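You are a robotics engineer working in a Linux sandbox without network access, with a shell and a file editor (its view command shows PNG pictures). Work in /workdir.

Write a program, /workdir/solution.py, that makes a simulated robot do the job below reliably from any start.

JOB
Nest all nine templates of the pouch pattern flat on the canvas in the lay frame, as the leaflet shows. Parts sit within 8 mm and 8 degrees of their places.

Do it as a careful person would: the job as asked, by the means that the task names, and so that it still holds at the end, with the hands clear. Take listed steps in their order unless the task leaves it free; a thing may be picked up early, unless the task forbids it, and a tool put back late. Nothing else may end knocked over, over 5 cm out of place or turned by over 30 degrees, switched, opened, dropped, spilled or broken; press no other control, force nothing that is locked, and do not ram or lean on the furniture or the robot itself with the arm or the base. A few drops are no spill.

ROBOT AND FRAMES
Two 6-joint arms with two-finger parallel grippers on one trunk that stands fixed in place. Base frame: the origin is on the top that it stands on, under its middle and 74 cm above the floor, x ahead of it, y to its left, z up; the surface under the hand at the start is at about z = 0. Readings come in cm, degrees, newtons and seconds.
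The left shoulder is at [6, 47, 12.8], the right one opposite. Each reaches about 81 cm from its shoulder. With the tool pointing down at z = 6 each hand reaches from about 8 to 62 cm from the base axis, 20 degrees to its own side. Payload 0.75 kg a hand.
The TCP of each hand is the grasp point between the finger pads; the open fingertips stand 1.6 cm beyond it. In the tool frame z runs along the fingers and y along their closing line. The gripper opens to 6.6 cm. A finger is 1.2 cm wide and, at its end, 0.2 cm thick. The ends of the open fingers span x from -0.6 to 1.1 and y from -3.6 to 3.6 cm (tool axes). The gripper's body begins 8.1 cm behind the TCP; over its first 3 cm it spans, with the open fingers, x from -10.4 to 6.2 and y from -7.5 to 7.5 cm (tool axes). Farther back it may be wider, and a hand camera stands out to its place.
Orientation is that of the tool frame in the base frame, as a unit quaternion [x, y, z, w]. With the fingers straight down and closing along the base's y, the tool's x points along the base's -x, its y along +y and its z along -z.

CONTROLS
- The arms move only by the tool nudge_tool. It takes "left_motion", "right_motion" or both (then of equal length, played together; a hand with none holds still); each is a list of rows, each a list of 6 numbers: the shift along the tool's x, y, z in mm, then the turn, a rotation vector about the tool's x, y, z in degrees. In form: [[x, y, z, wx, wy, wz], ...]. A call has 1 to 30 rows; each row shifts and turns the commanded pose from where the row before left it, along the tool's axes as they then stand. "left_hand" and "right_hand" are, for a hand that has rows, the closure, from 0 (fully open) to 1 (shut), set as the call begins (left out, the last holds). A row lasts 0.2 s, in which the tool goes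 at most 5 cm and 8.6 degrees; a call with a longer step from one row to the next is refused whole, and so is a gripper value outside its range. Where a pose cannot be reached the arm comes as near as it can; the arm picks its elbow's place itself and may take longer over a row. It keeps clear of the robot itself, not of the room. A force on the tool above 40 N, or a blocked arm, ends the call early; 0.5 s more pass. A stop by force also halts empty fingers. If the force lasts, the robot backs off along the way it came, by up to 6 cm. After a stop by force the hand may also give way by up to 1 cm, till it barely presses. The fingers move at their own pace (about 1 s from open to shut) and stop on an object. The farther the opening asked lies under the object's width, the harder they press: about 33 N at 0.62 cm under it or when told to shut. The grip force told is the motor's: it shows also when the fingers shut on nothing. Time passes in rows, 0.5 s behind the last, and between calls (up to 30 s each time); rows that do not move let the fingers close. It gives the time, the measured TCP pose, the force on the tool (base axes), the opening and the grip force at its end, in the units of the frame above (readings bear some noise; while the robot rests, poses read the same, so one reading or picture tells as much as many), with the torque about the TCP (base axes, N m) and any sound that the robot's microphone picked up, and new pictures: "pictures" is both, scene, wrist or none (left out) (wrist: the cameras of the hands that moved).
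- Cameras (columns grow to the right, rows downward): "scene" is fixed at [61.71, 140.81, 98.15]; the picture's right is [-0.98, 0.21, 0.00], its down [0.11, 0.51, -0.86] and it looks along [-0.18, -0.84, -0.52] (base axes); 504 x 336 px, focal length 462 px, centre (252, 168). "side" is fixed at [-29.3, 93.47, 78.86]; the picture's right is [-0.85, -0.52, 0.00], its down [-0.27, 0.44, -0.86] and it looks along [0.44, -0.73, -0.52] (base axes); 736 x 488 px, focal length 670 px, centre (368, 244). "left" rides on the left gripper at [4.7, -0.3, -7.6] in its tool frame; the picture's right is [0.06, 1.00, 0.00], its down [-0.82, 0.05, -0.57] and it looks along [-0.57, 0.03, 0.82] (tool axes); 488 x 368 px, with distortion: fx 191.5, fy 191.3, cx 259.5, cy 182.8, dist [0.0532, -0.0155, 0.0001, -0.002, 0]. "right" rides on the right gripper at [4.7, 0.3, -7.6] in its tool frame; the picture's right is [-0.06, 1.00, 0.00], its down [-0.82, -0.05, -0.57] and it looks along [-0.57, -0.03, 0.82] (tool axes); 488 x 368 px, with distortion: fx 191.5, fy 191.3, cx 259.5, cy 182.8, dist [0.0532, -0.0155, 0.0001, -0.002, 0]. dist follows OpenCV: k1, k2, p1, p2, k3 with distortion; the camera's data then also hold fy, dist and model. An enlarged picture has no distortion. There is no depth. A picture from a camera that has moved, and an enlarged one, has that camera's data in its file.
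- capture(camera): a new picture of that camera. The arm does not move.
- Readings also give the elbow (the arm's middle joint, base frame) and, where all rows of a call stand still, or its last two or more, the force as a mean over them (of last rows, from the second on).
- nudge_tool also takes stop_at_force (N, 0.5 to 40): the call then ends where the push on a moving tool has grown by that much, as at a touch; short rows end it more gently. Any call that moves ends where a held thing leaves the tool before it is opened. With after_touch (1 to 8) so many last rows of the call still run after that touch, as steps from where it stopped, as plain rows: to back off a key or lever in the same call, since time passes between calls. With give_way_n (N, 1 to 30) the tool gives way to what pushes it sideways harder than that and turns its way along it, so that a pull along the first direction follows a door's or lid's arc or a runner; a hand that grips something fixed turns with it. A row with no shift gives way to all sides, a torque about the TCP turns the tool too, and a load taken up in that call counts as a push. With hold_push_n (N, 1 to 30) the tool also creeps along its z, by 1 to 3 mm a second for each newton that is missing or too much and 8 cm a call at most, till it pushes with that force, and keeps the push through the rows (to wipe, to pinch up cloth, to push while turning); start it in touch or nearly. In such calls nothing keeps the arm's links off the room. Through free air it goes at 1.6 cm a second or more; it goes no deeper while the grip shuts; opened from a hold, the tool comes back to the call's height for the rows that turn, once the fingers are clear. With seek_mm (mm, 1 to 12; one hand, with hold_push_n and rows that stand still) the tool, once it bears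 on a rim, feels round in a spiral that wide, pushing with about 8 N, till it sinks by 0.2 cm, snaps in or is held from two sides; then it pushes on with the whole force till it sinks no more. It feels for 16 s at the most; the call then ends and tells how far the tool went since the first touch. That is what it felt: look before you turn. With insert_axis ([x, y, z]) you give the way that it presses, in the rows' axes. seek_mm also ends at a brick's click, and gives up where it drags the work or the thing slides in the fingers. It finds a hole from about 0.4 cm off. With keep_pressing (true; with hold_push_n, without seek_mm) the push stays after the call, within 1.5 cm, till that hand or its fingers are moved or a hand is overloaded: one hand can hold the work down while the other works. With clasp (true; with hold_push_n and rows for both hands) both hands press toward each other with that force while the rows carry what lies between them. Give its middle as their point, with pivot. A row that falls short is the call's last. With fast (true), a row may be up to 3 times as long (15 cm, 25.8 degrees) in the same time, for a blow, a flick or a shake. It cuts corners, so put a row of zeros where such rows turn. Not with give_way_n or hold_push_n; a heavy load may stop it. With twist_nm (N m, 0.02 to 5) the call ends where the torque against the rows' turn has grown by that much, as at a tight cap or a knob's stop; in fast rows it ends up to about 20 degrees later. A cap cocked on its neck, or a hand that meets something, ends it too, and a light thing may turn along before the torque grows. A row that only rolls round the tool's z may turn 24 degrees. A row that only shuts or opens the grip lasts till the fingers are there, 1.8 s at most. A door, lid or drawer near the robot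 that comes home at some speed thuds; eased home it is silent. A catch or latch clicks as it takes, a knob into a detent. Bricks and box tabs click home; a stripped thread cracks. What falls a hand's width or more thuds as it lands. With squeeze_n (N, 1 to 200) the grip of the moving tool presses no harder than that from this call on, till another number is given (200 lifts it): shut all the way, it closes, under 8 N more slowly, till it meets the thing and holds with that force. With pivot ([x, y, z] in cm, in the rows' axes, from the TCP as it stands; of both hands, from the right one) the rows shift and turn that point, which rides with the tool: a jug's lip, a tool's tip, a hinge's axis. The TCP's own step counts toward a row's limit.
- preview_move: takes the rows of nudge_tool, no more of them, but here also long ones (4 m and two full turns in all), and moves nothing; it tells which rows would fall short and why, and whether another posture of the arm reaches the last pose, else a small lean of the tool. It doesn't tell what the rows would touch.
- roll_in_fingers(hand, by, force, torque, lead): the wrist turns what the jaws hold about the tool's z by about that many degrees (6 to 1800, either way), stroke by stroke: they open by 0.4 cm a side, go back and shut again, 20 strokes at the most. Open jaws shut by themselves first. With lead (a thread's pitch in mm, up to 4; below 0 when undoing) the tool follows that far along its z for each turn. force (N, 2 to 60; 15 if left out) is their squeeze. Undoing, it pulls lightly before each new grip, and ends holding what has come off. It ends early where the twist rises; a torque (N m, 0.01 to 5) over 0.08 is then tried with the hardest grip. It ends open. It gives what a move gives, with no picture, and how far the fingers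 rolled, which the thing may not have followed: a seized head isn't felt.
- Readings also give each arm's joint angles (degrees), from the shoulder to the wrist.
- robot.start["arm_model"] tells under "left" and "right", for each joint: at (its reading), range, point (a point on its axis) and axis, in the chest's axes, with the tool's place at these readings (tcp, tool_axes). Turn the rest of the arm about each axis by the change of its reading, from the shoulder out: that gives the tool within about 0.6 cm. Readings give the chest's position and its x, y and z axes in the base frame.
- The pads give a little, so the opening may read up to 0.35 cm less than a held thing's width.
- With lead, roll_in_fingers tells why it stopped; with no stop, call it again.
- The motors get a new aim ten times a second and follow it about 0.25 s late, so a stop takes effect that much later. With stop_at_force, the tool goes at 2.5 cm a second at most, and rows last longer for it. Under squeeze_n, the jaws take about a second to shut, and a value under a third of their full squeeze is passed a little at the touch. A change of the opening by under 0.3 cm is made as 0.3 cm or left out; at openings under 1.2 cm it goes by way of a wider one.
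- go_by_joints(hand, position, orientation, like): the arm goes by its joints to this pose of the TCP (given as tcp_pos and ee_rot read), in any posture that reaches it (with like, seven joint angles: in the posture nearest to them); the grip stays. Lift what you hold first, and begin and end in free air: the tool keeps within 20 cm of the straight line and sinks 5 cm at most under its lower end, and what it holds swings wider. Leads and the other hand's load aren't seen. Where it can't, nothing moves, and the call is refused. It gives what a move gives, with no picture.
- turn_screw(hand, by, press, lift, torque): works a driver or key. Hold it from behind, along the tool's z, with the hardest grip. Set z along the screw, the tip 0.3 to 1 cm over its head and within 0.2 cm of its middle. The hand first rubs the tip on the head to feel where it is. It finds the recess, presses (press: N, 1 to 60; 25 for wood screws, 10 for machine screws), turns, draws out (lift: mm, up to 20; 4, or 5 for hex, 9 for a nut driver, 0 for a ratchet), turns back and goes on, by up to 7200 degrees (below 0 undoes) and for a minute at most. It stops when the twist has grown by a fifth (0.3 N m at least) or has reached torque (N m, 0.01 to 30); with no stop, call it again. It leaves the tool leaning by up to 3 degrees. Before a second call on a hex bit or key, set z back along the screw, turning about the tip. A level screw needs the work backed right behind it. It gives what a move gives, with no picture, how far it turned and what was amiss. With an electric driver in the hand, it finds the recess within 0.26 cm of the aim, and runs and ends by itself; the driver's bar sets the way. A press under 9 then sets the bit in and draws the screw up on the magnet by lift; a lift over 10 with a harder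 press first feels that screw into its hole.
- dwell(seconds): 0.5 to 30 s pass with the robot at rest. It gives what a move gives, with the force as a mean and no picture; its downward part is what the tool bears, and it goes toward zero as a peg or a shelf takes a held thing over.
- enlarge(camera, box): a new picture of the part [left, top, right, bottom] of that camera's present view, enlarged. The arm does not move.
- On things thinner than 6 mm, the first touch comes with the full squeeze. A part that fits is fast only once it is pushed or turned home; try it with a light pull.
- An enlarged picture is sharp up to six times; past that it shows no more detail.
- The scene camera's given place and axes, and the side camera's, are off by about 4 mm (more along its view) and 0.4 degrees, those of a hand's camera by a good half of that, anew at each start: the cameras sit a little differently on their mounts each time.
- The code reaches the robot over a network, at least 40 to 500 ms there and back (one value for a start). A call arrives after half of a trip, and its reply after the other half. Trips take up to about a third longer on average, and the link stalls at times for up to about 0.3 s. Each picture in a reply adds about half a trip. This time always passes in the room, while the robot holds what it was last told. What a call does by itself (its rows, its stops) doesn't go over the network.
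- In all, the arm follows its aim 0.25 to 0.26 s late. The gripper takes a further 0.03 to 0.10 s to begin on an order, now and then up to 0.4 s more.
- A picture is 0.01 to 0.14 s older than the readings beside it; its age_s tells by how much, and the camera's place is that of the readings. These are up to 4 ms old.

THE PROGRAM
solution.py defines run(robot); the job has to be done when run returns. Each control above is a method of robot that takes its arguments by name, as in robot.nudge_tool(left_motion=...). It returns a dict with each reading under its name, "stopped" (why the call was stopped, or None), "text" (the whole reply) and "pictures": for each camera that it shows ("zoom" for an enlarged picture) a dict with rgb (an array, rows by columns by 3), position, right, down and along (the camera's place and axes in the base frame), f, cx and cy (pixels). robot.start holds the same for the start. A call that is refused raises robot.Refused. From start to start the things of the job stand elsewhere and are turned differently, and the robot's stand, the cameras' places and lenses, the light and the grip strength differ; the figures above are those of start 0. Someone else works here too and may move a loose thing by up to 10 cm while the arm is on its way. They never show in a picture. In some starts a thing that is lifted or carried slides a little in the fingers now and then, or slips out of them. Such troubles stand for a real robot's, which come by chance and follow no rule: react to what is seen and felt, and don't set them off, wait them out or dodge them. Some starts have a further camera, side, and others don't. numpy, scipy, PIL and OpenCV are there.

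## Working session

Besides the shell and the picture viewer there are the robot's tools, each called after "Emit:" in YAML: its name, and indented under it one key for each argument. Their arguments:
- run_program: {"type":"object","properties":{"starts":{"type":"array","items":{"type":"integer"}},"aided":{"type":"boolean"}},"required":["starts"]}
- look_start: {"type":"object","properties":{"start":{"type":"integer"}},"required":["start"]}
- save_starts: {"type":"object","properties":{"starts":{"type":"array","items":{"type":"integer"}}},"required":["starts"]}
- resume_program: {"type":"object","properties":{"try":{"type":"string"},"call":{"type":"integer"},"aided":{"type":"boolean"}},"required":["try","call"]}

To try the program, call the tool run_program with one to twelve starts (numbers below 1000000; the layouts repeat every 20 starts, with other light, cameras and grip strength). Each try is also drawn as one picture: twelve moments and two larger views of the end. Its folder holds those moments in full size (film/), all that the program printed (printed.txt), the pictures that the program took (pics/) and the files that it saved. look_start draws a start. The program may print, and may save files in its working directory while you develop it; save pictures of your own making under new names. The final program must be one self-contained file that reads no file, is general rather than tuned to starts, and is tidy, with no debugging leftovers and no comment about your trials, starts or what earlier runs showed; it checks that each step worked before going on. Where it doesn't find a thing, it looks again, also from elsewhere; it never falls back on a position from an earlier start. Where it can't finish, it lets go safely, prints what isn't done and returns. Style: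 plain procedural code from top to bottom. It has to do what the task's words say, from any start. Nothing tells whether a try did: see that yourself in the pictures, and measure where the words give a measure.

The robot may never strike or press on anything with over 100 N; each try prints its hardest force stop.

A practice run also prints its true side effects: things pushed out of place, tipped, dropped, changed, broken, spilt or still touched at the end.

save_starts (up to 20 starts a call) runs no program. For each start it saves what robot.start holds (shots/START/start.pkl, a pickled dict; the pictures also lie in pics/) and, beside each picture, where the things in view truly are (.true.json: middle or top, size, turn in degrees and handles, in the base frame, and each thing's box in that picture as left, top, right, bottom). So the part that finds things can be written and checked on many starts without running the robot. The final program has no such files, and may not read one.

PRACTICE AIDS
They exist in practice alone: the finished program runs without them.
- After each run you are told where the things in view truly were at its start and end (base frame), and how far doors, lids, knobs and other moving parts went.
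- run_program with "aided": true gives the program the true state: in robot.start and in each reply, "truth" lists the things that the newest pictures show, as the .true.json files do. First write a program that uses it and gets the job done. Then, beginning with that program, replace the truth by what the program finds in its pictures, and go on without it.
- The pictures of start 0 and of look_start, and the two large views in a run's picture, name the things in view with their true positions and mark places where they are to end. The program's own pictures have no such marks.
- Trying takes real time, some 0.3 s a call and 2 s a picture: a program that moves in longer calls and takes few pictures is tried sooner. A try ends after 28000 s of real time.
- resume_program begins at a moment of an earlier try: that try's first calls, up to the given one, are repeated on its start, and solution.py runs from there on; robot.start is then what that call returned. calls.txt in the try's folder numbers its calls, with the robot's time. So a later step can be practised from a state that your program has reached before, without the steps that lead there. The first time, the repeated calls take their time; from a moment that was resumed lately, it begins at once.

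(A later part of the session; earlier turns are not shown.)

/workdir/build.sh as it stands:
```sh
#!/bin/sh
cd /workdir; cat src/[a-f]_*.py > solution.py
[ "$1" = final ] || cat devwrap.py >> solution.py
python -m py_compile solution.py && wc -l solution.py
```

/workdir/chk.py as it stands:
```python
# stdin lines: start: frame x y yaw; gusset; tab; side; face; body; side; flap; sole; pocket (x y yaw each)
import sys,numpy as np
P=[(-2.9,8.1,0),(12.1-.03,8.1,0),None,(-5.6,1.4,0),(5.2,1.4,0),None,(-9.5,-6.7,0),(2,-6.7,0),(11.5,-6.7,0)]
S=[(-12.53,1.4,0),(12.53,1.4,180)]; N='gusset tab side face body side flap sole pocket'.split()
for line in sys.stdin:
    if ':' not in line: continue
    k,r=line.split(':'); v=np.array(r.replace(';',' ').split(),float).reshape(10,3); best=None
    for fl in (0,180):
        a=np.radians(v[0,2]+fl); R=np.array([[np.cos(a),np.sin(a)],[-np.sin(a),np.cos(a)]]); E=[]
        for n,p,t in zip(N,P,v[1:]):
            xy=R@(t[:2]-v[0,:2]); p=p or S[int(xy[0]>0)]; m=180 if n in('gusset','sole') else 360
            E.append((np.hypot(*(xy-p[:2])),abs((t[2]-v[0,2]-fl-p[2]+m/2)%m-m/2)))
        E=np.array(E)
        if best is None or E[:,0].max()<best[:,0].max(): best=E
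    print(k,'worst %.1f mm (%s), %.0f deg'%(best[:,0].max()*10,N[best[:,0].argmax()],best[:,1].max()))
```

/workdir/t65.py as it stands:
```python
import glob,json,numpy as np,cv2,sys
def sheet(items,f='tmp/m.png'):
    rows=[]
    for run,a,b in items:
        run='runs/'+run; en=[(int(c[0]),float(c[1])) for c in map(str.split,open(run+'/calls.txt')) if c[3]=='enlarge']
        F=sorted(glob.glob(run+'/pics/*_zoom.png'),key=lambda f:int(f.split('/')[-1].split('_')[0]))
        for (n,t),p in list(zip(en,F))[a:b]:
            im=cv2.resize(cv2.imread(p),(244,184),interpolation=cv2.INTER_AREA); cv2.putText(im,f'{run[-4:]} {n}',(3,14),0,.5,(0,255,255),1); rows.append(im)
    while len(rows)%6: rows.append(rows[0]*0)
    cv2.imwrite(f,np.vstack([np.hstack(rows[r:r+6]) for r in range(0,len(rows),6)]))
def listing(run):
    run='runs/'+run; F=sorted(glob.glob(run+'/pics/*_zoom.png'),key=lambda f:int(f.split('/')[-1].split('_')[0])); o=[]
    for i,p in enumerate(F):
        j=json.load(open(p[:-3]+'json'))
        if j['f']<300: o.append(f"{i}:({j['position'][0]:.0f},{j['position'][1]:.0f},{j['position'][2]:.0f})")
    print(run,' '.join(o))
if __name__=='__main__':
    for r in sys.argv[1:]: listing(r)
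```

```bash
cd /workdir; python3 chk.py <<'E'
6000: 33.5 -0.1 -8;35.3 -8.7 172;20.3 -6.6 172;20.8 0.1 -8;39.0 -2.6 172;28.1 -1.1 172;45.8 -3.5 172;43.8 5.2 172;32.3 6.8 -8;22.9 8.1 172
6024: 32.9 -1.0 175;35.2 -9.5 175;20.1 -8.2 175;20.3 -1.5 -5;38.6 -3.0 175;27.7 -2.1 175;45.4 -3.6 175;42.9 5.0 175;31.3 5.8 175;21.9 6.7 175
6045: 34.3 3.1 170;35.7 -5.5 170;20.9 -2.9 170;21.5 3.8 -10;39.7 0.5 170;28.9 2.3 170;46.4 -0.8 170;44.9 8.0 170;33.4 10.1 -10;24.1 11.8 170
6067: 35.0 7.1 86;43.5 9.6 86;42.4 -5.6 -94;35.7 -5.6 86;37.1 12.7 -94;36.3 1.7 -94;37.5 19.6 -94;29.0 16.9 -94;28.2 5.5 86;27.5 -4.1 -94
6088: 39.7 -5.5 -86;47.8 -1.9 94;48.8 -17.1 -86;40.5 7.1 -86;41.0 0.3 -86;41.7 -10.6 -86;42.1 -18.0 94;32.5 3.5 -87;33.3 -8.1 94;33.8 -17.6 -87
6110: 42.3 1.7 -95;50.8 3.9 -95;49.4 -11.1 -95;44.9 14.1 -95;44.4 7.4 -95;43.4 -3.6 -95;42.8 -11.0 85;36.4 11.6 -95;35.4 0.1 85;34.7 -9.3 -95
6133: 35.5 1.9 38;43.0 -2.8 -142;31.1 -12.0 -142;26.6 -7.1 38;41.2 4.1 -142;32.5 -2.7 -142;46.5 8.5 -142;38.8 13.0 -142;29.6 5.7 38;22.3 0.0 -142
6154: 32.3 -2.3 -174;36.3 -10.1 -173;21.1 -11.8 -174;19.9 -5.1 6;38.1 -3.2 -174;27.3 -4.4 -174;44.9 -2.4 -173;40.9 5.4 -174;29.4 4.0 -174;20.1 3.0 -173
6175: 35.3 -3.6 -105;44.0 -2.9 -105;40.2 -17.4 -105;33.6 -16.3 75;38.4 1.5 -105;35.5 -9.1 -105;40.2 8.1 -105;31.3 7.3 -105;28.2 -4.0 75;25.8 -13.2 -105
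6196: 28.5 6.8 150;27.0 -1.8 -31;13.9 5.9 149;38.6 -1.0 150;32.8 2.5 149;23.2 8.1 150;16.9 11.9 -30;40.0 7.7 149;30.1 13.7 -30;21.9 18.4 149
E
python3 t65.py 030_start6000 030_start6024 030_start6088 030_start6110 030_start6154 030_start6196 029_start5178
```

```text
6000 worst 3.7 mm (face), 0 deg
6024 worst 2.7 mm (face), 0 deg
6045 worst 3.5 mm (side), 0 deg
6067 worst 3.3 mm (face), 0 deg
6088 worst 3.2 mm (face), 1 deg
6110 worst 3.3 mm (face), 0 deg
6133 worst 4.5 mm (face), 0 deg
6154 worst 2.7 mm (gusset), 1 deg
6175 worst 3.1 mm (side), 0 deg
6196 worst 3.3 mm (side), 1 deg
runs/030_start6000 4:(34,15,31) 6:(34,38,20) 8:(32,47,30) 9:(37,37,20) 12:(35,-9,19) 19:(28,4,22) 20:(21,-38,19) 23:(23,-4,18) 30:(22,-16,23) 31:(22,-25,20) 34:(47,-2,19) 41:(43,-17,21) 42:(42,25,20) 45:(38,-4,18) 52:(37,11,22) 53:(35,-20,30) 55:(36,-33,19) 58:(17,-1,18) 67:(23,-7,24) 68:(48,-23,20) 71:(31,-1,18) 78:(31,-12,22) 79:(21,26,19) 82:(21,11,18) 89:(27,17,23) 90:(30,-22,18) 93:(29,2,16) 100:(36,-8,22) 101:(34,23,19) 104:(47,5,18) 113:(41,14,22) 114:(17,-17,24)
runs/030_start6024 4:(34,15,31) 6:(36,49,19) 9:(33,10,18) 16:(32,14,23) 17:(33,6,20) 20:(34,-12,18) 21:(32,13,29) 22:(34,-11,18) 23:(34,7,18) 24:(30,-12,29) 25:(34,7,20) 29:(35,-11,18) 36:(34,-18,23) 37:(25,-34,19) 40:(17,-12,17) 47:(22,-14,23) 48:(21,-28,20) 51:(47,-3,18) 58:(44,-16,22) 59:(42,31,20) 62:(38,-4,18) 71:(37,12,22) 72:(34,-36,19) 75:(17,-3,17) 82:(22,-12,22) 83:(46,-27,19) 85:(45,-40,30) 86:(43,-37,19) 89:(24,-0,18) 98:(28,-13,22) 99:(21,35,19) 102:(26,6,18) 109:(24,16,23) 110:(39,-32,18) 113:(28,1,16) 120:(31,-9,22) 121:(34,31,19) 124:(46,5,18) 131:(38,14,23) 132:(17,-18,24)
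runs/030_start6088 4:(31,14,31) 6:(32,37,20) 9:(48,-3,18) 16:(39,12,21) 17:(26,-44,19) 20:(52,-20,18) 27:(46,-26,22) 28:(50,-52,18) 31:(28,0,17) 38:(35,-9,23) 39:(29,6,20) 42:(42,10,17) 49:(37,18,22) 50:(41,27,20) 53:(43,-1,18) 60:(38,12,22) 61:(22,-36,19) 64:(45,-21,18) 71:(41,-27,22) 72:(50,-32,20) 74:(48,-46,30) 75:(46,-45,19) 78:(40,-16,17) 85:(44,-21,22) 86:(18,24,19) 89:(32,7,18) 96:(31,11,22) 97:(29,-1,19) 101:(31,-22,17) 110:(38,-26,23) 111:(37,-39,19) 114:(33,-3,17) 121:(34,-18,23) 122:(32,22,19) 125:(32,8,17) 132:(36,12,23) 133:(41,-14,23) 134:(49,-32,23) 135:(39,-29,24)
runs/030_start6110 4:(33,15,31) 7:(36,46,20) 10:(50,3,19) 17:(45,17,22) 18:(27,-42,20) 21:(51,-13,18) 28:(48,-22,22) 29:(36,-38,20) 32:(35,2,18) 39:(31,-9,23) 40:(39,-1,20) 43:(44,16,18) 50:(44,22,23) 51:(42,33,19) 54:(43,30,30) 55:(42,24,20) 58:(45,8,18) 65:(43,16,23) 66:(20,-29,19) 69:(43,-14,18) 76:(42,-19,23) 77:(46,-24,20) 79:(45,-36,29) 80:(44,-38,18) 83:(39,-9,17) 92:(38,-12,23) 93:(22,32,20) 96:(35,-9,19) 105:(29,5,22) 106:(35,-29,19) 109:(34,4,18) 118:(36,-10,23) 119:(35,31,19) 122:(35,16,18) 129:(39,20,22) 130:(41,13,23) 131:(44,-20,24)
runs/030_start6154 4:(34,19,30) 5:(34,34,19) 8:(31,8,18) 15:(32,13,22) 16:(31,-2,19) 19:(34,-14,17) 32:(32,-18,23) 33:(28,-37,19) 35:(27,-33,19) 38:(23,-15,17) 45:(26,-19,23) 46:(49,33,19) 49:(24,4,18) 56:(27,11,23) 57:(28,-2,20) 60:(26,11,30) 61:(26,-1,21) 65:(39,-16,29) 66:(35,-1,20) 69:(39,-2,19) 78:(37,-13,23) 79:(24,-29,20) 82:(47,-0,18) 89:(44,-16,23) 90:(38,-37,19) 93:(17,-8,17) 100:(22,-15,22) 101:(49,-27,19) 104:(31,-3,18) 111:(29,-14,23) 112:(30,25,19) 115:(17,4,18) 122:(22,13,22) 123:(35,-27,19) 126:(34,6,17) 133:(31,-7,23) 134:(35,25,20) 137:(44,6,18) 144:(42,14,22) 145:(21,-22,23)
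runs/030_start6196 4:(34,19,30) 7:(38,48,20) 10:(25,-3,18) 17:(30,10,22) 18:(18,-31,18) 21:(10,4,17) 28:(17,-5,22) 29:(40,-38,18) 32:(34,-2,17) 39:(32,-9,22) 40:(50,39,20) 43:(35,4,19) 50:(32,14,23) 51:(25,-30,17) 53:(20,-36,30) 54:(20,-41,17) 57:(13,8,16) 66:(19,-3,21) 67:(41,-26,20) 70:(23,12,18) 77:(24,-3,22) 78:(26,32,19) 81:(22,22,18) 90:(26,27,23) 91:(24,-26,16) 94:(27,7,15) 101:(30,-5,21) 102:(33,39,19) 105:(38,4,18) 112:(35,18,22) 113:(24,-12,23) 114:(14,-5,24)
runs/029_start5178 4:(34,15,30) 7:(36,47,20) 10:(40,-4,18) 19:(38,12,22) 20:(33,-41,19) 23:(26,-13,17) 30:(29,-21,22) 31:(42,-34,19) 34:(24,-5,18) 41:(26,-11,23) 42:(25,-5,20) 45:(46,11,18) 54:(42,22,21) 55:(42,31,20) 58:(40,5,19) 65:(37,16,22) 66:(21,-32,19) 69:(22,-8,17) 78:(24,-14,23) 79:(48,-22,19) 82:(26,12,30) 83:(34,0,19) 86:(34,2,17) 97:(33,11,22) 98:(21,36,19) 101:(26,3,18) 108:(22,14,22) 109:(41,-32,17) 112:(28,2,16) 119:(33,-6,22) 120:(34,29,19) 123:(41,18,18) 130:(39,23,22) 131:(28,-21,24) 132:(45,20,24)
```

```bash
cd /workdir; python3 - <<'E'
import t65
t65.sheet([('030_start6024',19,31),('030_start6154',57,69),('030_start6110',51,57),('029_start5178',80,86)])
E
```

```text
(no output)
```

View /workdir/tmp/m.png

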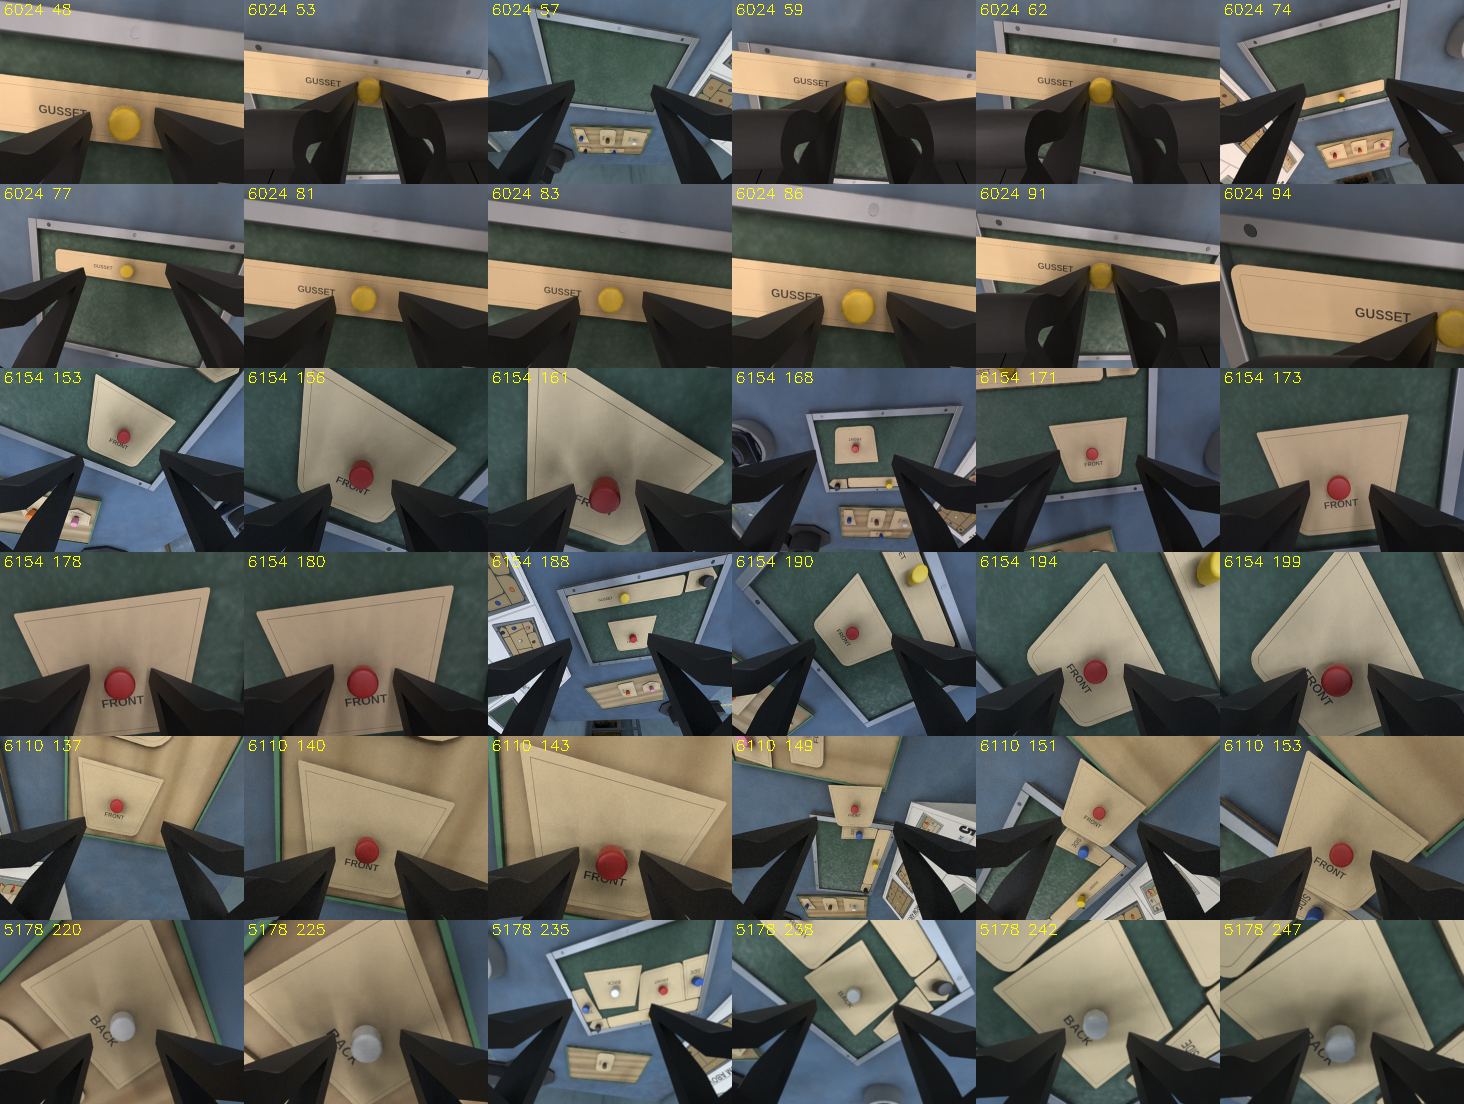

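View /workdir/runs/030_start6154/film.png

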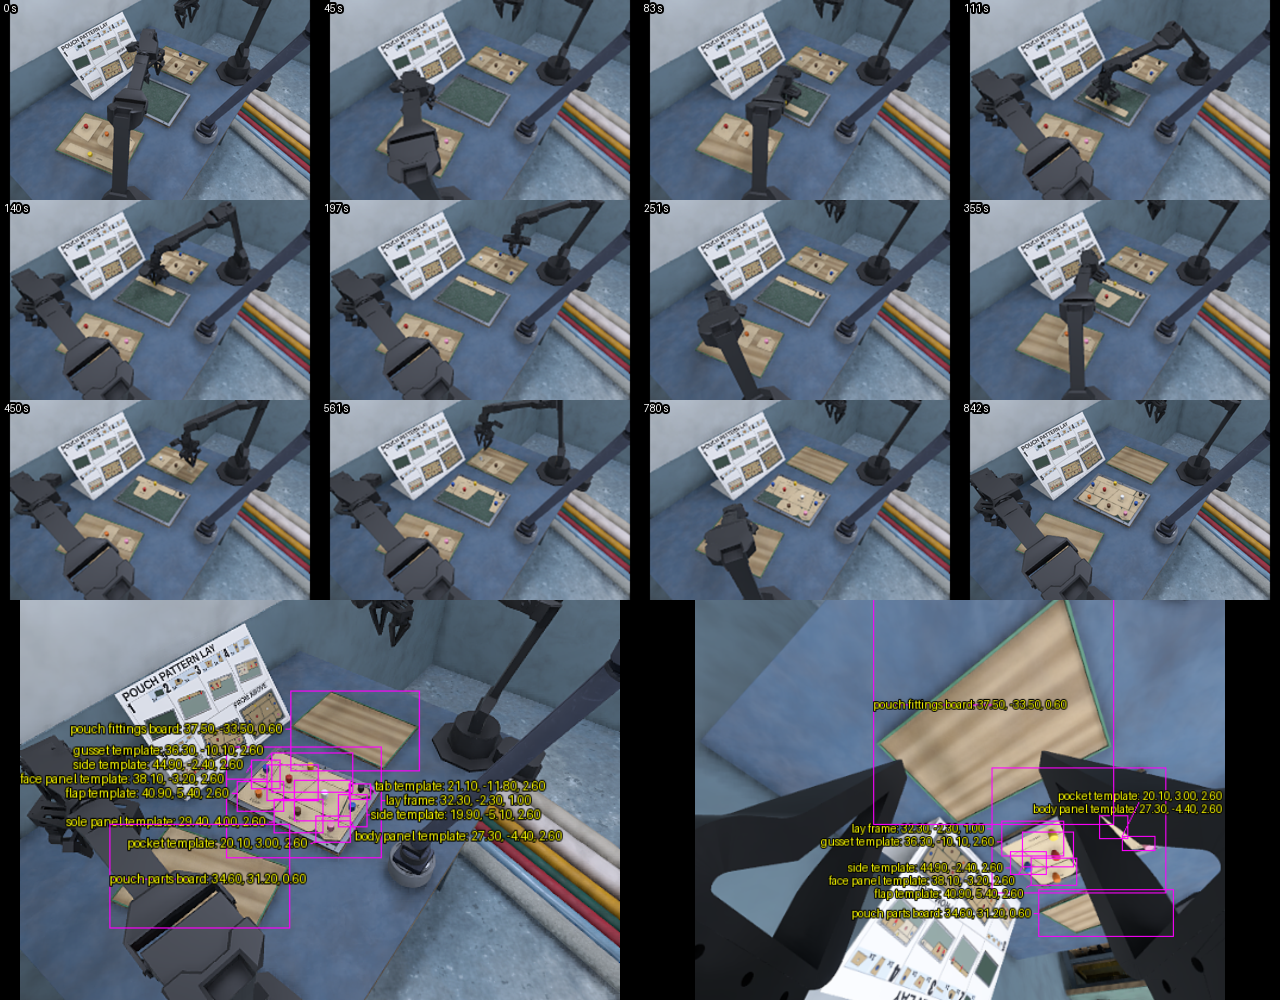

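```bash
cd /workdir; ./build.sh; echo "SQUEEZE=200" >> solution.py
```

```text
1565 solution.py
```

Emit:
run_program:
  starts: [5178,6110,6154]
  aided: true

```text
start 5178: the program ran to its end; ended at 749 s after 381 calls; force stops 0; side effects: none; picture: runs/031_start5178/film.png
truly, at the start (base frame, cm): lay frame middle [33.8, 3.6, 1.0], turned -147.0 degrees; gusset template middle [35.0, 44.5, 2.1], turned -5.0 degrees; tab template middle [28.0, -39.3, 2.1], turned -60.0 degrees; side template middle [40.3, -38.4, 2.1], turned -81.0 degrees; face panel template middle [43.7, 32.7, 2.1], turned 85.0 degrees; body panel template middle [46.3, -26.7, 2.1], turned -81.0 degrees; side template middle [24.9, -28.8, 2.1], turned 9.0 degrees; flap template middle [32.9, 33.7, 2.1], turned 85.0 degrees; sole panel template middle [35.3, -28.1, 2.1], turned -81.0 degrees; pocket template middle [23.1, 31.4, 2.1], turned -33.0 degrees; pouch fittings board middle [37.2, -31.7, 0.6], turned -81.0 degrees; pouch parts board middle [34.4, 37.1, 0.6], turned -95.0 degrees; pouch leaflet middle [67.8, 3.5, 13.3], turned -90.0 degrees
truly, at the end (base frame, cm): lay frame middle [33.8, 3.6, 1.0], turned -147.0 degrees; gusset template middle [40.8, -1.7, 2.6], turned -147.0 degrees; tab template middle [28.1, -9.9, 2.6], turned -147.0 degrees; side template middle [45.3, 9.2, 2.6], turned -147.0 degrees; face panel template middle [39.6, 5.5, 2.6], turned -147.0 degrees; body panel template middle [30.4, -0.5, 2.6], turned -147.0 degrees; side template middle [24.2, -4.5, 2.6], turned 33.0 degrees; flap template middle [38.1, 14.4, 2.6], turned -147.0 degrees; sole panel template middle [28.3, 7.9, 2.6], turned 33.0 degrees; pocket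 template middle [20.3, 2.9, 2.6], turned -147.0 degrees; pouch parts board middle [34.4, 37.1, 0.6], turned -95.0 degrees; pouch fittings board middle [37.2, -31.7, 0.6], turned -81.0 degrees
the side 2 is not where it was
the left hand was stopped: stopped in row 6 (left hand): the held thing left the tool; the commanded pose is now the measured one
All nine templates lie in their places.

start 6110: the program ran to its end; ended at 720 s after 379 calls; force stops 0; side effects: none; picture: runs/031_start6110/film.png
truly, at the start (base frame, cm): lay frame middle [42.3, 1.7, 1.0], turned -95.0 degrees; gusset template middle [36.4, 45.4, 2.1], turned -7.0 degrees; tab template middle [26.6, -38.4, 2.1], turned -138.0 degrees; side template middle [38.7, -37.0, 2.1], turned -86.0 degrees; face panel template middle [44.7, 33.3, 2.1], turned 83.0 degrees; body panel template middle [45.5, -25.8, 2.1], turned -86.0 degrees; side template middle [24.0, -26.2, 2.1], turned 4.0 degrees; flap template middle [33.9, 34.6, 2.1], turned 83.0 degrees; sole panel template middle [34.5, -26.3, 2.1], turned -86.0 degrees; pocket template middle [23.5, 32.3, 2.1], turned 166.0 degrees; pouch fittings board middle [36.2, -30.0, 0.6], turned -86.0 degrees; pouch leaflet middle [67.0, 2.5, 13.3], turned -89.0 degrees; pouch parts board middle [35.5, 37.9, 0.6], turned -97.0 degrees
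truly, at the end (base frame, cm): lay frame middle [42.3, 1.7, 1.0], turned -95.0 degrees; gusset template middle [50.7, 3.9, 2.6], turned 85.0 degrees; tab template middle [49.4, -11.1, 2.6], turned -95.0 degrees; side template middle [45.0, 14.1, 2.6], turned -95.0 degrees; face panel template middle [44.3, 7.3, 2.6], turned -95.0 degrees; body panel template middle [43.4, -3.7, 2.6], turned -95.0 degrees; side template middle [42.7, -11.1, 2.6], turned 85.0 degrees; flap template middle [36.4, 11.7, 2.6], turned -95.0 degrees; sole panel template middle [35.5, 0.1, 2.6], turned 85.0 degrees; pocket template middle [34.7, -9.3, 2.6], turned -95.0 degrees; pouch parts board middle [35.5, 37.9, 0.6], turned -97.0 degrees; pouch fittings board middle [36.2, -30.0, 0.6], turned -86.0 degrees
the body is not where it was
All nine templates lie in their places.

start 6154: the program ran to its end; ended at 737 s after 368 calls; force stops 0; side effects: none; picture: runs/031_start6154/film.png
truly, at the start (base frame, cm): lay frame middle [32.3, -2.3, 1.0], turned -174.0 degrees; gusset template middle [32.7, 38.5, 2.1], turned 15.0 degrees; tab template middle [26.1, -40.2, 2.1], turned 2.0 degrees; side template middle [39.8, -40.6, 2.1], turned -88.0 degrees; face panel template middle [44.9, 30.3, 2.1], turned 105.0 degrees; body panel template middle [47.1, -29.7, 2.1], turned -88.0 degrees; side template middle [25.6, -29.3, 2.1], turned 2.0 degrees; flap template middle [34.3, 27.5, 2.1], turned 105.0 degrees; sole panel template middle [36.0, -29.8, 2.1], turned -88.0 degrees; pocket template middle [24.9, 25.0, 2.1], turned 15.0 degrees; pouch fittings board middle [37.5, -33.5, 0.6], turned -88.0 degrees; pouch parts board middle [34.6, 31.2, 0.6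], turned -75.0 degrees; pouch leaflet middle [65.3, -4.2, 13.3], turned -90.0 degrees
truly, at the end (base frame, cm): lay frame middle [32.3, -2.3, 1.0], turned -174.0 degrees; gusset template middle [36.1, -10.1, 2.6], turned -174.0 degrees; tab template middle [21.1, -11.7, 2.6], turned -174.0 degrees; side template middle [19.8, -5.3, 2.6], turned 6.0 degrees; face panel template middle [38.0, -3.2, 2.6], turned -174.0 degrees; body panel template middle [27.2, -4.5, 2.6], turned -174.0 degrees; side template middle [44.9, -2.5, 2.6], turned -174.0 degrees; flap template middle [40.9, 5.4, 2.6], turned -174.0 degrees; sole panel template middle [29.3, 4.1, 2.6], turned -174.0 degrees; pocket template middle [20.0, 3.1, 2.6], turned -173.0 degrees; pouch fittings board middle [37.5, -33.5, 0.6], turned -88.0 degrees; pouch parts board middle [34.6, 31.2, 0.6], turned -75.0 degrees
All nine templates lie in their places.
```

```bash
cd /workdir && cp final_v9.py solution.py && cmp solution.py final_v9.py && echo restored && wc -l solution.py && python3 -m py_compile solution.py && grep -n -i -E "truth|open\(|\.pkl|\.json|imwrite|\.save|aided|debug|start [0-9]|trial" solution.py; sed -n 1,90p solution.py
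```

```text
restored
1507 solution.py
"""Nest the nine templates of the pouch pattern in the lay frame.

Lengths are in cm. Poses are 4 x 4 matrices. A template's origin is on its top
face under the knob; the frame's origin is in its middle, level with the rails.
"""
import cv2
import numpy as np
from numpy.linalg import inv, norm
from scipy.spatial.transform import Rotation

DEG = np.pi / 180

# ---------------------------------------------------------------- the things

# Corners of each outline as x, y, corner radius.
CORNERS = {
    "tab": [(-2.8, -1.8, .15), (1.2, -1.8, .15), (2.8, 0, .15), (1.2, 1.8, .15), (-2.8, 1.8, .15)],
    "gusset": [(-12, -1.8, .8), (12, -1.8, .8), (12, 1.8, .8), (-12, 1.8, .8)],
    "face": [(-4.3, -4.7, 1.4), (4.3, -4.7, 1.4), (5.9, 4.7, .15), (-5.9, 4.7, .15)],
    "side": [(-2, -4.7, .15), (2.8, -4.7, .15), (1.2, 4.7, .15), (-2, 4.7, .15)],
    "body": [(-6.3, -4.7, .15), (6.3, -4.7, .15), (4.7, 4.7, .15), (-4.7, 4.7, .15)],
    "pocket": [(-3.4, -1.4, .15), (0, -3.2, .15), (3.4, -1.4, .15), (3.4, 3.2, .15), (-3.4, 3.2, .15)],
    "sole": [(-5.9, -3.2, 1.6), (5.9, -3.2, 1.6), (5.9, 3.2, 1.6), (-5.9, 3.2, 1.6)],
    "flap": [(-5.4, -3.2, 1.6), (5.4, -3.2, 3.2), (5.4, 3.2, .15), (-5.4, 3.2, .15)],
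}
# The leaflet's lay: x, y and turn in the frame, and the step that adds the part.
LAY = {
    "gusset": (-2.9, 8.1, 0, 2),
    "tab": (12.1, 8.1, 0, 2),
    "side 1": (-12.9, 1.4, 0, 3),
    "face": (-5.6, 1.4, 0, 3),
    "side 2": (12.9, 1.4, 180, 4),
    "body": (5.2, 1.4, 0, 4),
    "pocket": (11.5, -6.7, 0, 5),
    "sole": (2.0, -6.7, 0, 5),
    "flap": (-9.5, -6.7, 0, 5),
}
SAME_BOTH_WAYS = ("gusset", "sole")
THICKNESS = .4
SEAM_INSET = .5
KNOB_RADIUS, KNOB_TOP = .9, 2.3
FRAME_INNER, FRAME_OUTER = np.array([15.1, 10.1]), np.array([16.5, 11.5])
SCREWS, SCREW_RADIUS = [(x, y) for x in (-13, 0, 13) for y in (-10.8, 10.8)], .3
CHAMFER = .1
RAIL_TOP, CANVAS, BOARD = 1.8, 1.24, .7

# ------------------------------------------------------------------ the robot

SHOULDER = {"left": np.array([6, 47, 12.8]), "right": np.array([6, -47, 12.8])}
UPPER_ARM, FOREARM, WRIST = np.hypot(30, 6), 30.0, 20.0
HANDS = tuple(SHOULDER)
SIDE = {"left": 1, "right": -1}


# ------------------------------------------------------------------- geometry

def screw(step):
    """The pose for a shift and a rotation vector."""
    matrix = np.eye(4)
    matrix[:3, :3] = Rotation.from_rotvec(step[3:]).as_matrix()
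    matrix[:3, 3] = step[:3]
    return matrix


def unscrew(matrix):
    return np.r_[matrix[:3, 3], Rotation.from_matrix(matrix[:3, :3]).as_rotvec()]


def shift(x=0., y=0., z=0., yaw=0.):
    return screw([x, y, z, 0, 0, yaw * DEG])


def pointing(x, y, z, heading, pitch):
    """A tool pose with the fingers down, leaning toward the heading by pitch."""
    return shift(x, y, z, heading) @ screw([0, 0, 0, 0, (180 - pitch) * DEG, 0])


def yaw_of(matrix):
    return np.degrees(np.arctan2(-matrix[..., 0, 1], matrix[..., 1, 1]))


def wrap(degrees):
    return (degrees + 180) % 360 - 180


def carry(matrix, points):
    return points @ matrix[:3, :3].T + matrix[:3, 3]


def kind(name):
```

```bash
cd /workdir && cat chk.py
```

```text
# stdin lines: start: frame x y yaw; gusset; tab; side; face; body; side; flap; sole; pocket (x y yaw each)
import sys,numpy as np
P=[(-2.9,8.1,0),(12.1-.03,8.1,0),None,(-5.6,1.4,0),(5.2,1.4,0),None,(-9.5,-6.7,0),(2,-6.7,0),(11.5,-6.7,0)]
S=[(-12.53,1.4,0),(12.53,1.4,180)]; N='gusset tab side face body side flap sole pocket'.split()
for line in sys.stdin:
    if ':' not in line: continue
    k,r=line.split(':'); v=np.array(r.replace(';',' ').split(),float).reshape(10,3); best=None
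    for fl in (0,180):
        a=np.radians(v[0,2]+fl); R=np.array([[np.cos(a),np.sin(a)],[-np.sin(a),np.cos(a)]]); E=[]
        for n,p,t in zip(N,P,v[1:]):
            xy=R@(t[:2]-v[0,:2]); p=p or S[int(xy[0]>0)]; m=180 if n in('gusset','sole') else 360
            E.append((np.hypot(*(xy-p[:2])),abs((t[2]-v[0,2]-fl-p[2]+m/2)%m-m/2)))
        E=np.array(E)
        if best is None or E[:,0].max()<best[:,0].max(): best=E
    print(k,'worst %.1f mm (%s), %.0f deg'%(best[:,0].max()*10,N[best[:,0].argmax()],best[:,1].max()))
```

Emit:
run_program:
  starts: [7001,7026,7052,7075]
  aided: false

```text
start 7001: the program ran to its end; ended at 615 s after 285 calls; force stops 0; side effects: none; picture: runs/032_start7001/film.png
truly, at the start (base frame, cm): lay frame middle [28.2, 4.4, 1.0], turned -169.0 degrees; gusset template middle [33.5, 50.2, 2.1], turned -8.0 degrees; tab template middle [24.7, -34.8, 2.1], turned 1.0 degrees; side template middle [38.4, -35.4, 2.1], turned -89.0 degrees; face panel template middle [41.6, 38.0, 2.1], turned 82.0 degrees; body panel template middle [45.8, -24.6, 2.1], turned -89.0 degrees; side template middle [24.9, -26.3, 2.1], turned 171.0 degrees; flap template middle [30.8, 39.5, 2.1], turned 82.0 degrees; sole panel template middle [34.7, -24.6, 2.1], turned -89.0 degrees; pocket template middle [20.7, 44.1, 2.1], turned -25.0 degrees; pouch leaflet middle [62.2, 7.1, 13.3], turned -91.0 degrees; pouch fittings board middle [36.2, -28.3, 0.6], turned -89.0 degrees; pouch parts board middle [32.4, 42.8, 0.6], turned -98.0 degrees
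truly, at the end (base frame, cm): lay frame middle [28.2, 4.4, 1.0], turned -169.0 degrees; gusset template middle [32.8, -3.0, 2.6], turned 11.0 degrees; tab template middle [18.0, -6.1, 2.6], turned -168.0 degrees; side template middle [40.9, 5.3, 2.6], turned -168.0 degrees; face panel template middle [34.2, 3.9, 2.6], turned -169.0 degrees; body panel template middle [23.5, 1.8, 2.6], turned -168.0 degrees; side template middle [16.1, 0.3, 2.6], turned 12.0 degrees; flap template middle [36.2, 12.7, 2.6], turned -168.0 degrees; sole panel template middle [24.8, 10.5, 2.6], turned -169.0 degrees; pocket template middle [15.5, 8.6, 2.6], turned -169.0 degrees; pouch parts board middle [32.4, 42.8, 0.6], turned -98.0 degrees; pouch fittings board middle [36.2, -28.3, 0.6], turned -89.0 degrees
All nine templates lie in their places.

start 7026: the program ran to its end; ended at 649 s after 351 calls; force stops 0; side effects: none; picture: runs/032_start7026/film.png
truly, at the start (base frame, cm): lay frame middle [35.2, 7.3, 1.0], turned -89.0 degrees; gusset template middle [33.5, 47.0, 2.1], turned -2.0 degrees; tab template middle [17.1, -29.9, 2.1], turned 33.0 degrees; side template middle [27.6, -32.8, 2.1], turned -103.0 degrees; face panel template middle [42.9, 35.7, 2.1], turned 88.0 degrees; body panel template middle [37.5, -24.3, 2.1], turned -103.0 degrees; side template middle [16.9, -18.2, 2.1], turned -13.0 degrees; flap template middle [32.0, 36.0, 2.1], turned 88.0 degrees; sole panel template middle [26.8, -21.4, 2.1], turned -103.0 degrees; pocket template middle [23.1, 34.8, 2.1], turned 12.0 degrees; pouch fittings board middle [27.3, -25.5, 0.6], turned -103.0 degrees; pouch leaflet middle [61.5, 3.2, 13.3], turned -91.0 degrees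; pouch parts board middle [33.3, 39.5, 0.6], turned -92.0 degrees
truly, at the end (base frame, cm): lay frame middle [35.2, 7.3, 1.0], turned -89.0 degrees; gusset template middle [43.4, 10.6, 2.6], turned 91.0 degrees; tab template middle [43.7, -4.6, 2.6], turned -89.0 degrees; side template middle [36.5, 19.9, 2.6], turned -89.0 degrees; face panel template middle [36.7, 13.2, 2.6], turned -89.0 degrees; body panel template middle [37.0, 2.1, 2.6], turned -89.0 degrees; side template middle [37.0, -5.2, 2.6], turned 91.0 degrees; flap template middle [28.3, 16.7, 2.6], turned -89.0 degrees; sole panel template middle [28.5, 5.0, 2.6], turned 91.0 degrees; pocket template middle [28.8, -4.5, 2.6], turned -89.0 degrees; pouch parts board middle [33.3, 39.5, 0.6], turned -92.0 degrees; pouch fittings board middle [27.3, -25.5, 0.6], turned -103.0 degrees
All nine templates lie in their places.

start 7052: the program ran to its end; ended at 707 s after 345 calls; force stops 0; side effects: none; picture: runs/032_start7052/film.png
truly, at the start (base frame, cm): lay frame middle [29.2, 6.9, 1.0], turned 111.0 degrees; gusset template middle [33.6, 50.2, 2.1], turned -9.0 degrees; tab template middle [21.0, -36.2, 2.1], turned -179.0 degrees; side template middle [33.5, -35.9, 2.1], turned -86.0 degrees; face panel template middle [41.5, 37.8, 2.1], turned 81.0 degrees; body panel template middle [40.4, -24.8, 2.1], turned -86.0 degrees; side template middle [18.9, -25.2, 2.1], turned 4.0 degrees; flap template middle [30.7, 39.6, 2.1], turned 81.0 degrees; sole panel template middle [29.3, -25.3, 2.1], turned -86.0 degrees; pocket template middle [20.6, 43.9, 2.1], turned -90.0 degrees; pouch leaflet middle [61.1, 3.6, 13.3], turned -88.0 degrees; pouch fittings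 board middle [31.0, -29.0, 0.6], turned -86.0 degrees; pouch parts board middle [32.4, 42.8, 0.6], turned -99.0 degrees
truly, at the end (base frame, cm): lay frame middle [29.2, 6.9, 1.0], turned 111.0 degrees; gusset template middle [35.8, 12.7, 2.6], turned 111.0 degrees; tab template middle [41.3, -1.4, 2.6], turned -69.0 degrees; side template middle [35.2, -4.3, 2.6], turned 111.0 degrees; face panel template middle [28.7, 12.9, 2.6], turned -69.0 degrees; body panel template middle [32.7, 2.8, 2.6], turned -69.0 degrees; side template middle [26.2, 19.3, 2.6], turned -68.0 degrees; flap template middle [19.5, 13.2, 2.6], turned -69.0 degrees; sole panel template middle [23.8, 2.6, 2.6], turned -68.0 degrees; pocket template middle [27.1, -6.3, 2.6], turned -69.0 degrees; pouch parts board middle [32.4, 42.8, 0.6], turned -99.0 degrees; pouch fittings board middle [31.0, -29.0, 0.6], turned -86.0 degrees
the sole is not where it was
All nine templates lie in their places.

start 7075: the program ran to its end; ended at 836 s after 416 calls; force stops 0; side effects: none; picture: runs/032_start7075/film.png
truly, at the start (base frame, cm): lay frame middle [35.3, -3.6, 1.0], turned -105.0 degrees; gusset template middle [41.7, 41.4, 2.1], turned 14.0 degrees; tab template middle [26.1, -42.0, 2.1], turned 0.0 degrees; side template middle [39.7, -42.9, 2.1], turned -90.0 degrees; face panel template middle [53.8, 33.0, 2.1], turned 104.0 degrees; body panel template middle [47.4, -32.3, 2.1], turned -90.0 degrees; side template middle [25.9, -31.1, 2.1], turned 0.0 degrees; flap template middle [43.2, 30.4, 2.1], turned 104.0 degrees; sole panel template middle [36.3, -32.0, 2.1], turned -90.0 degrees; pocket template middle [33.6, 28.1, 2.1], turned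 14.0 degrees; pouch fittings board middle [37.7, -35.8, 0.6], turned -90.0 degrees; pouch parts board middle [43.5, 34.1, 0.6], turned -76.0 degrees
truly, at the end (base frame, cm): lay frame middle [35.3, -3.6, 1.0], turned -105.0 degrees; gusset template middle [44.1, -2.8, 2.6], turned 75.0 degrees; tab template middle [40.1, -17.5, 2.6], turned -105.0 degrees; side template middle [33.6, -16.3, 2.6], turned 75.0 degrees; face panel template middle [38.5, 1.4, 2.6], turned -105.0 degrees; body panel template middle [35.5, -9.0, 2.6], turned -105.0 degrees; side template middle [40.2, 8.0, 2.6], turned -105.0 degrees; flap template middle [31.3, 7.3, 2.6], turned -105.0 degrees; sole panel template middle [28.3, -3.9, 2.6], turned 75.0 degrees; pocket template middle [25.9, -13.1, 2.6], turned -105.0 degrees; pouch fittings board middle [37.7, -35.8, 0.6], turned -90.0 degrees; pouch parts board middle [43.5, 34.1, 0.6], turned -76.0 degrees
the left hand was stopped: stopped in row 5 (left hand): the held thing left the tool; the commanded pose is now the measured one
All nine templates lie in their places.
```

```bash
cd /workdir && cmp solution.py final_v9.py && echo same && python3 chk.py <<'E'
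7001: 28.2 4.4 -169; 32.8 -3.0 11; 18.0 -6.1 -168; 40.9 5.3 -168; 34.2 3.9 -169; 23.5 1.8 -168; 16.1 0.3 12; 36.2 12.7 -168; 24.8 10.5 -169; 15.5 8.6 -169
7026: 35.2 7.3 -89; 43.4 10.6 91; 43.7 -4.6 -89; 36.5 19.9 -89; 36.7 13.2 -89; 37.0 2.1 -89; 37.0 -5.2 91; 28.3 16.7 -89; 28.5 5.0 91; 28.8 -4.5 -89
7052: 29.2 6.9 111; 35.8 12.7 111; 41.3 -1.4 -69; 35.2 -4.3 111; 28.7 12.9 -69; 32.7 2.8 -69; 26.2 19.3 -68; 19.5 13.2 -69; 23.8 2.6 -68; 27.1 -6.3 -69
7075: 35.3 -3.6 -105; 44.1 -2.8 75; 40.1 -17.5 -105; 33.6 -16.3 75; 38.5 1.4 -105; 35.5 -9.0 -105; 40.2 8.0 -105; 31.3 7.3 -105; 28.3 -3.9 75; 25.9 -13.1 -105
E
cat runs/032_start7075/printed.txt; grep -n -i -E "left the tool|heard|thud|crack" runs/032_start*/calls.txt | cut -c1-260
```

```text
same
7001 worst 3.4 mm (side), 1 deg
7026 worst 3.4 mm (face), 0 deg
7052 worst 4.2 mm (body), 1 deg
7075 worst 4.0 mm (face), 0 deg
the left hand was stopped: stopped in row 5 (left hand): the held thing left the tool; the commanded pose is now the measured one
All nine templates lie in their places.
```

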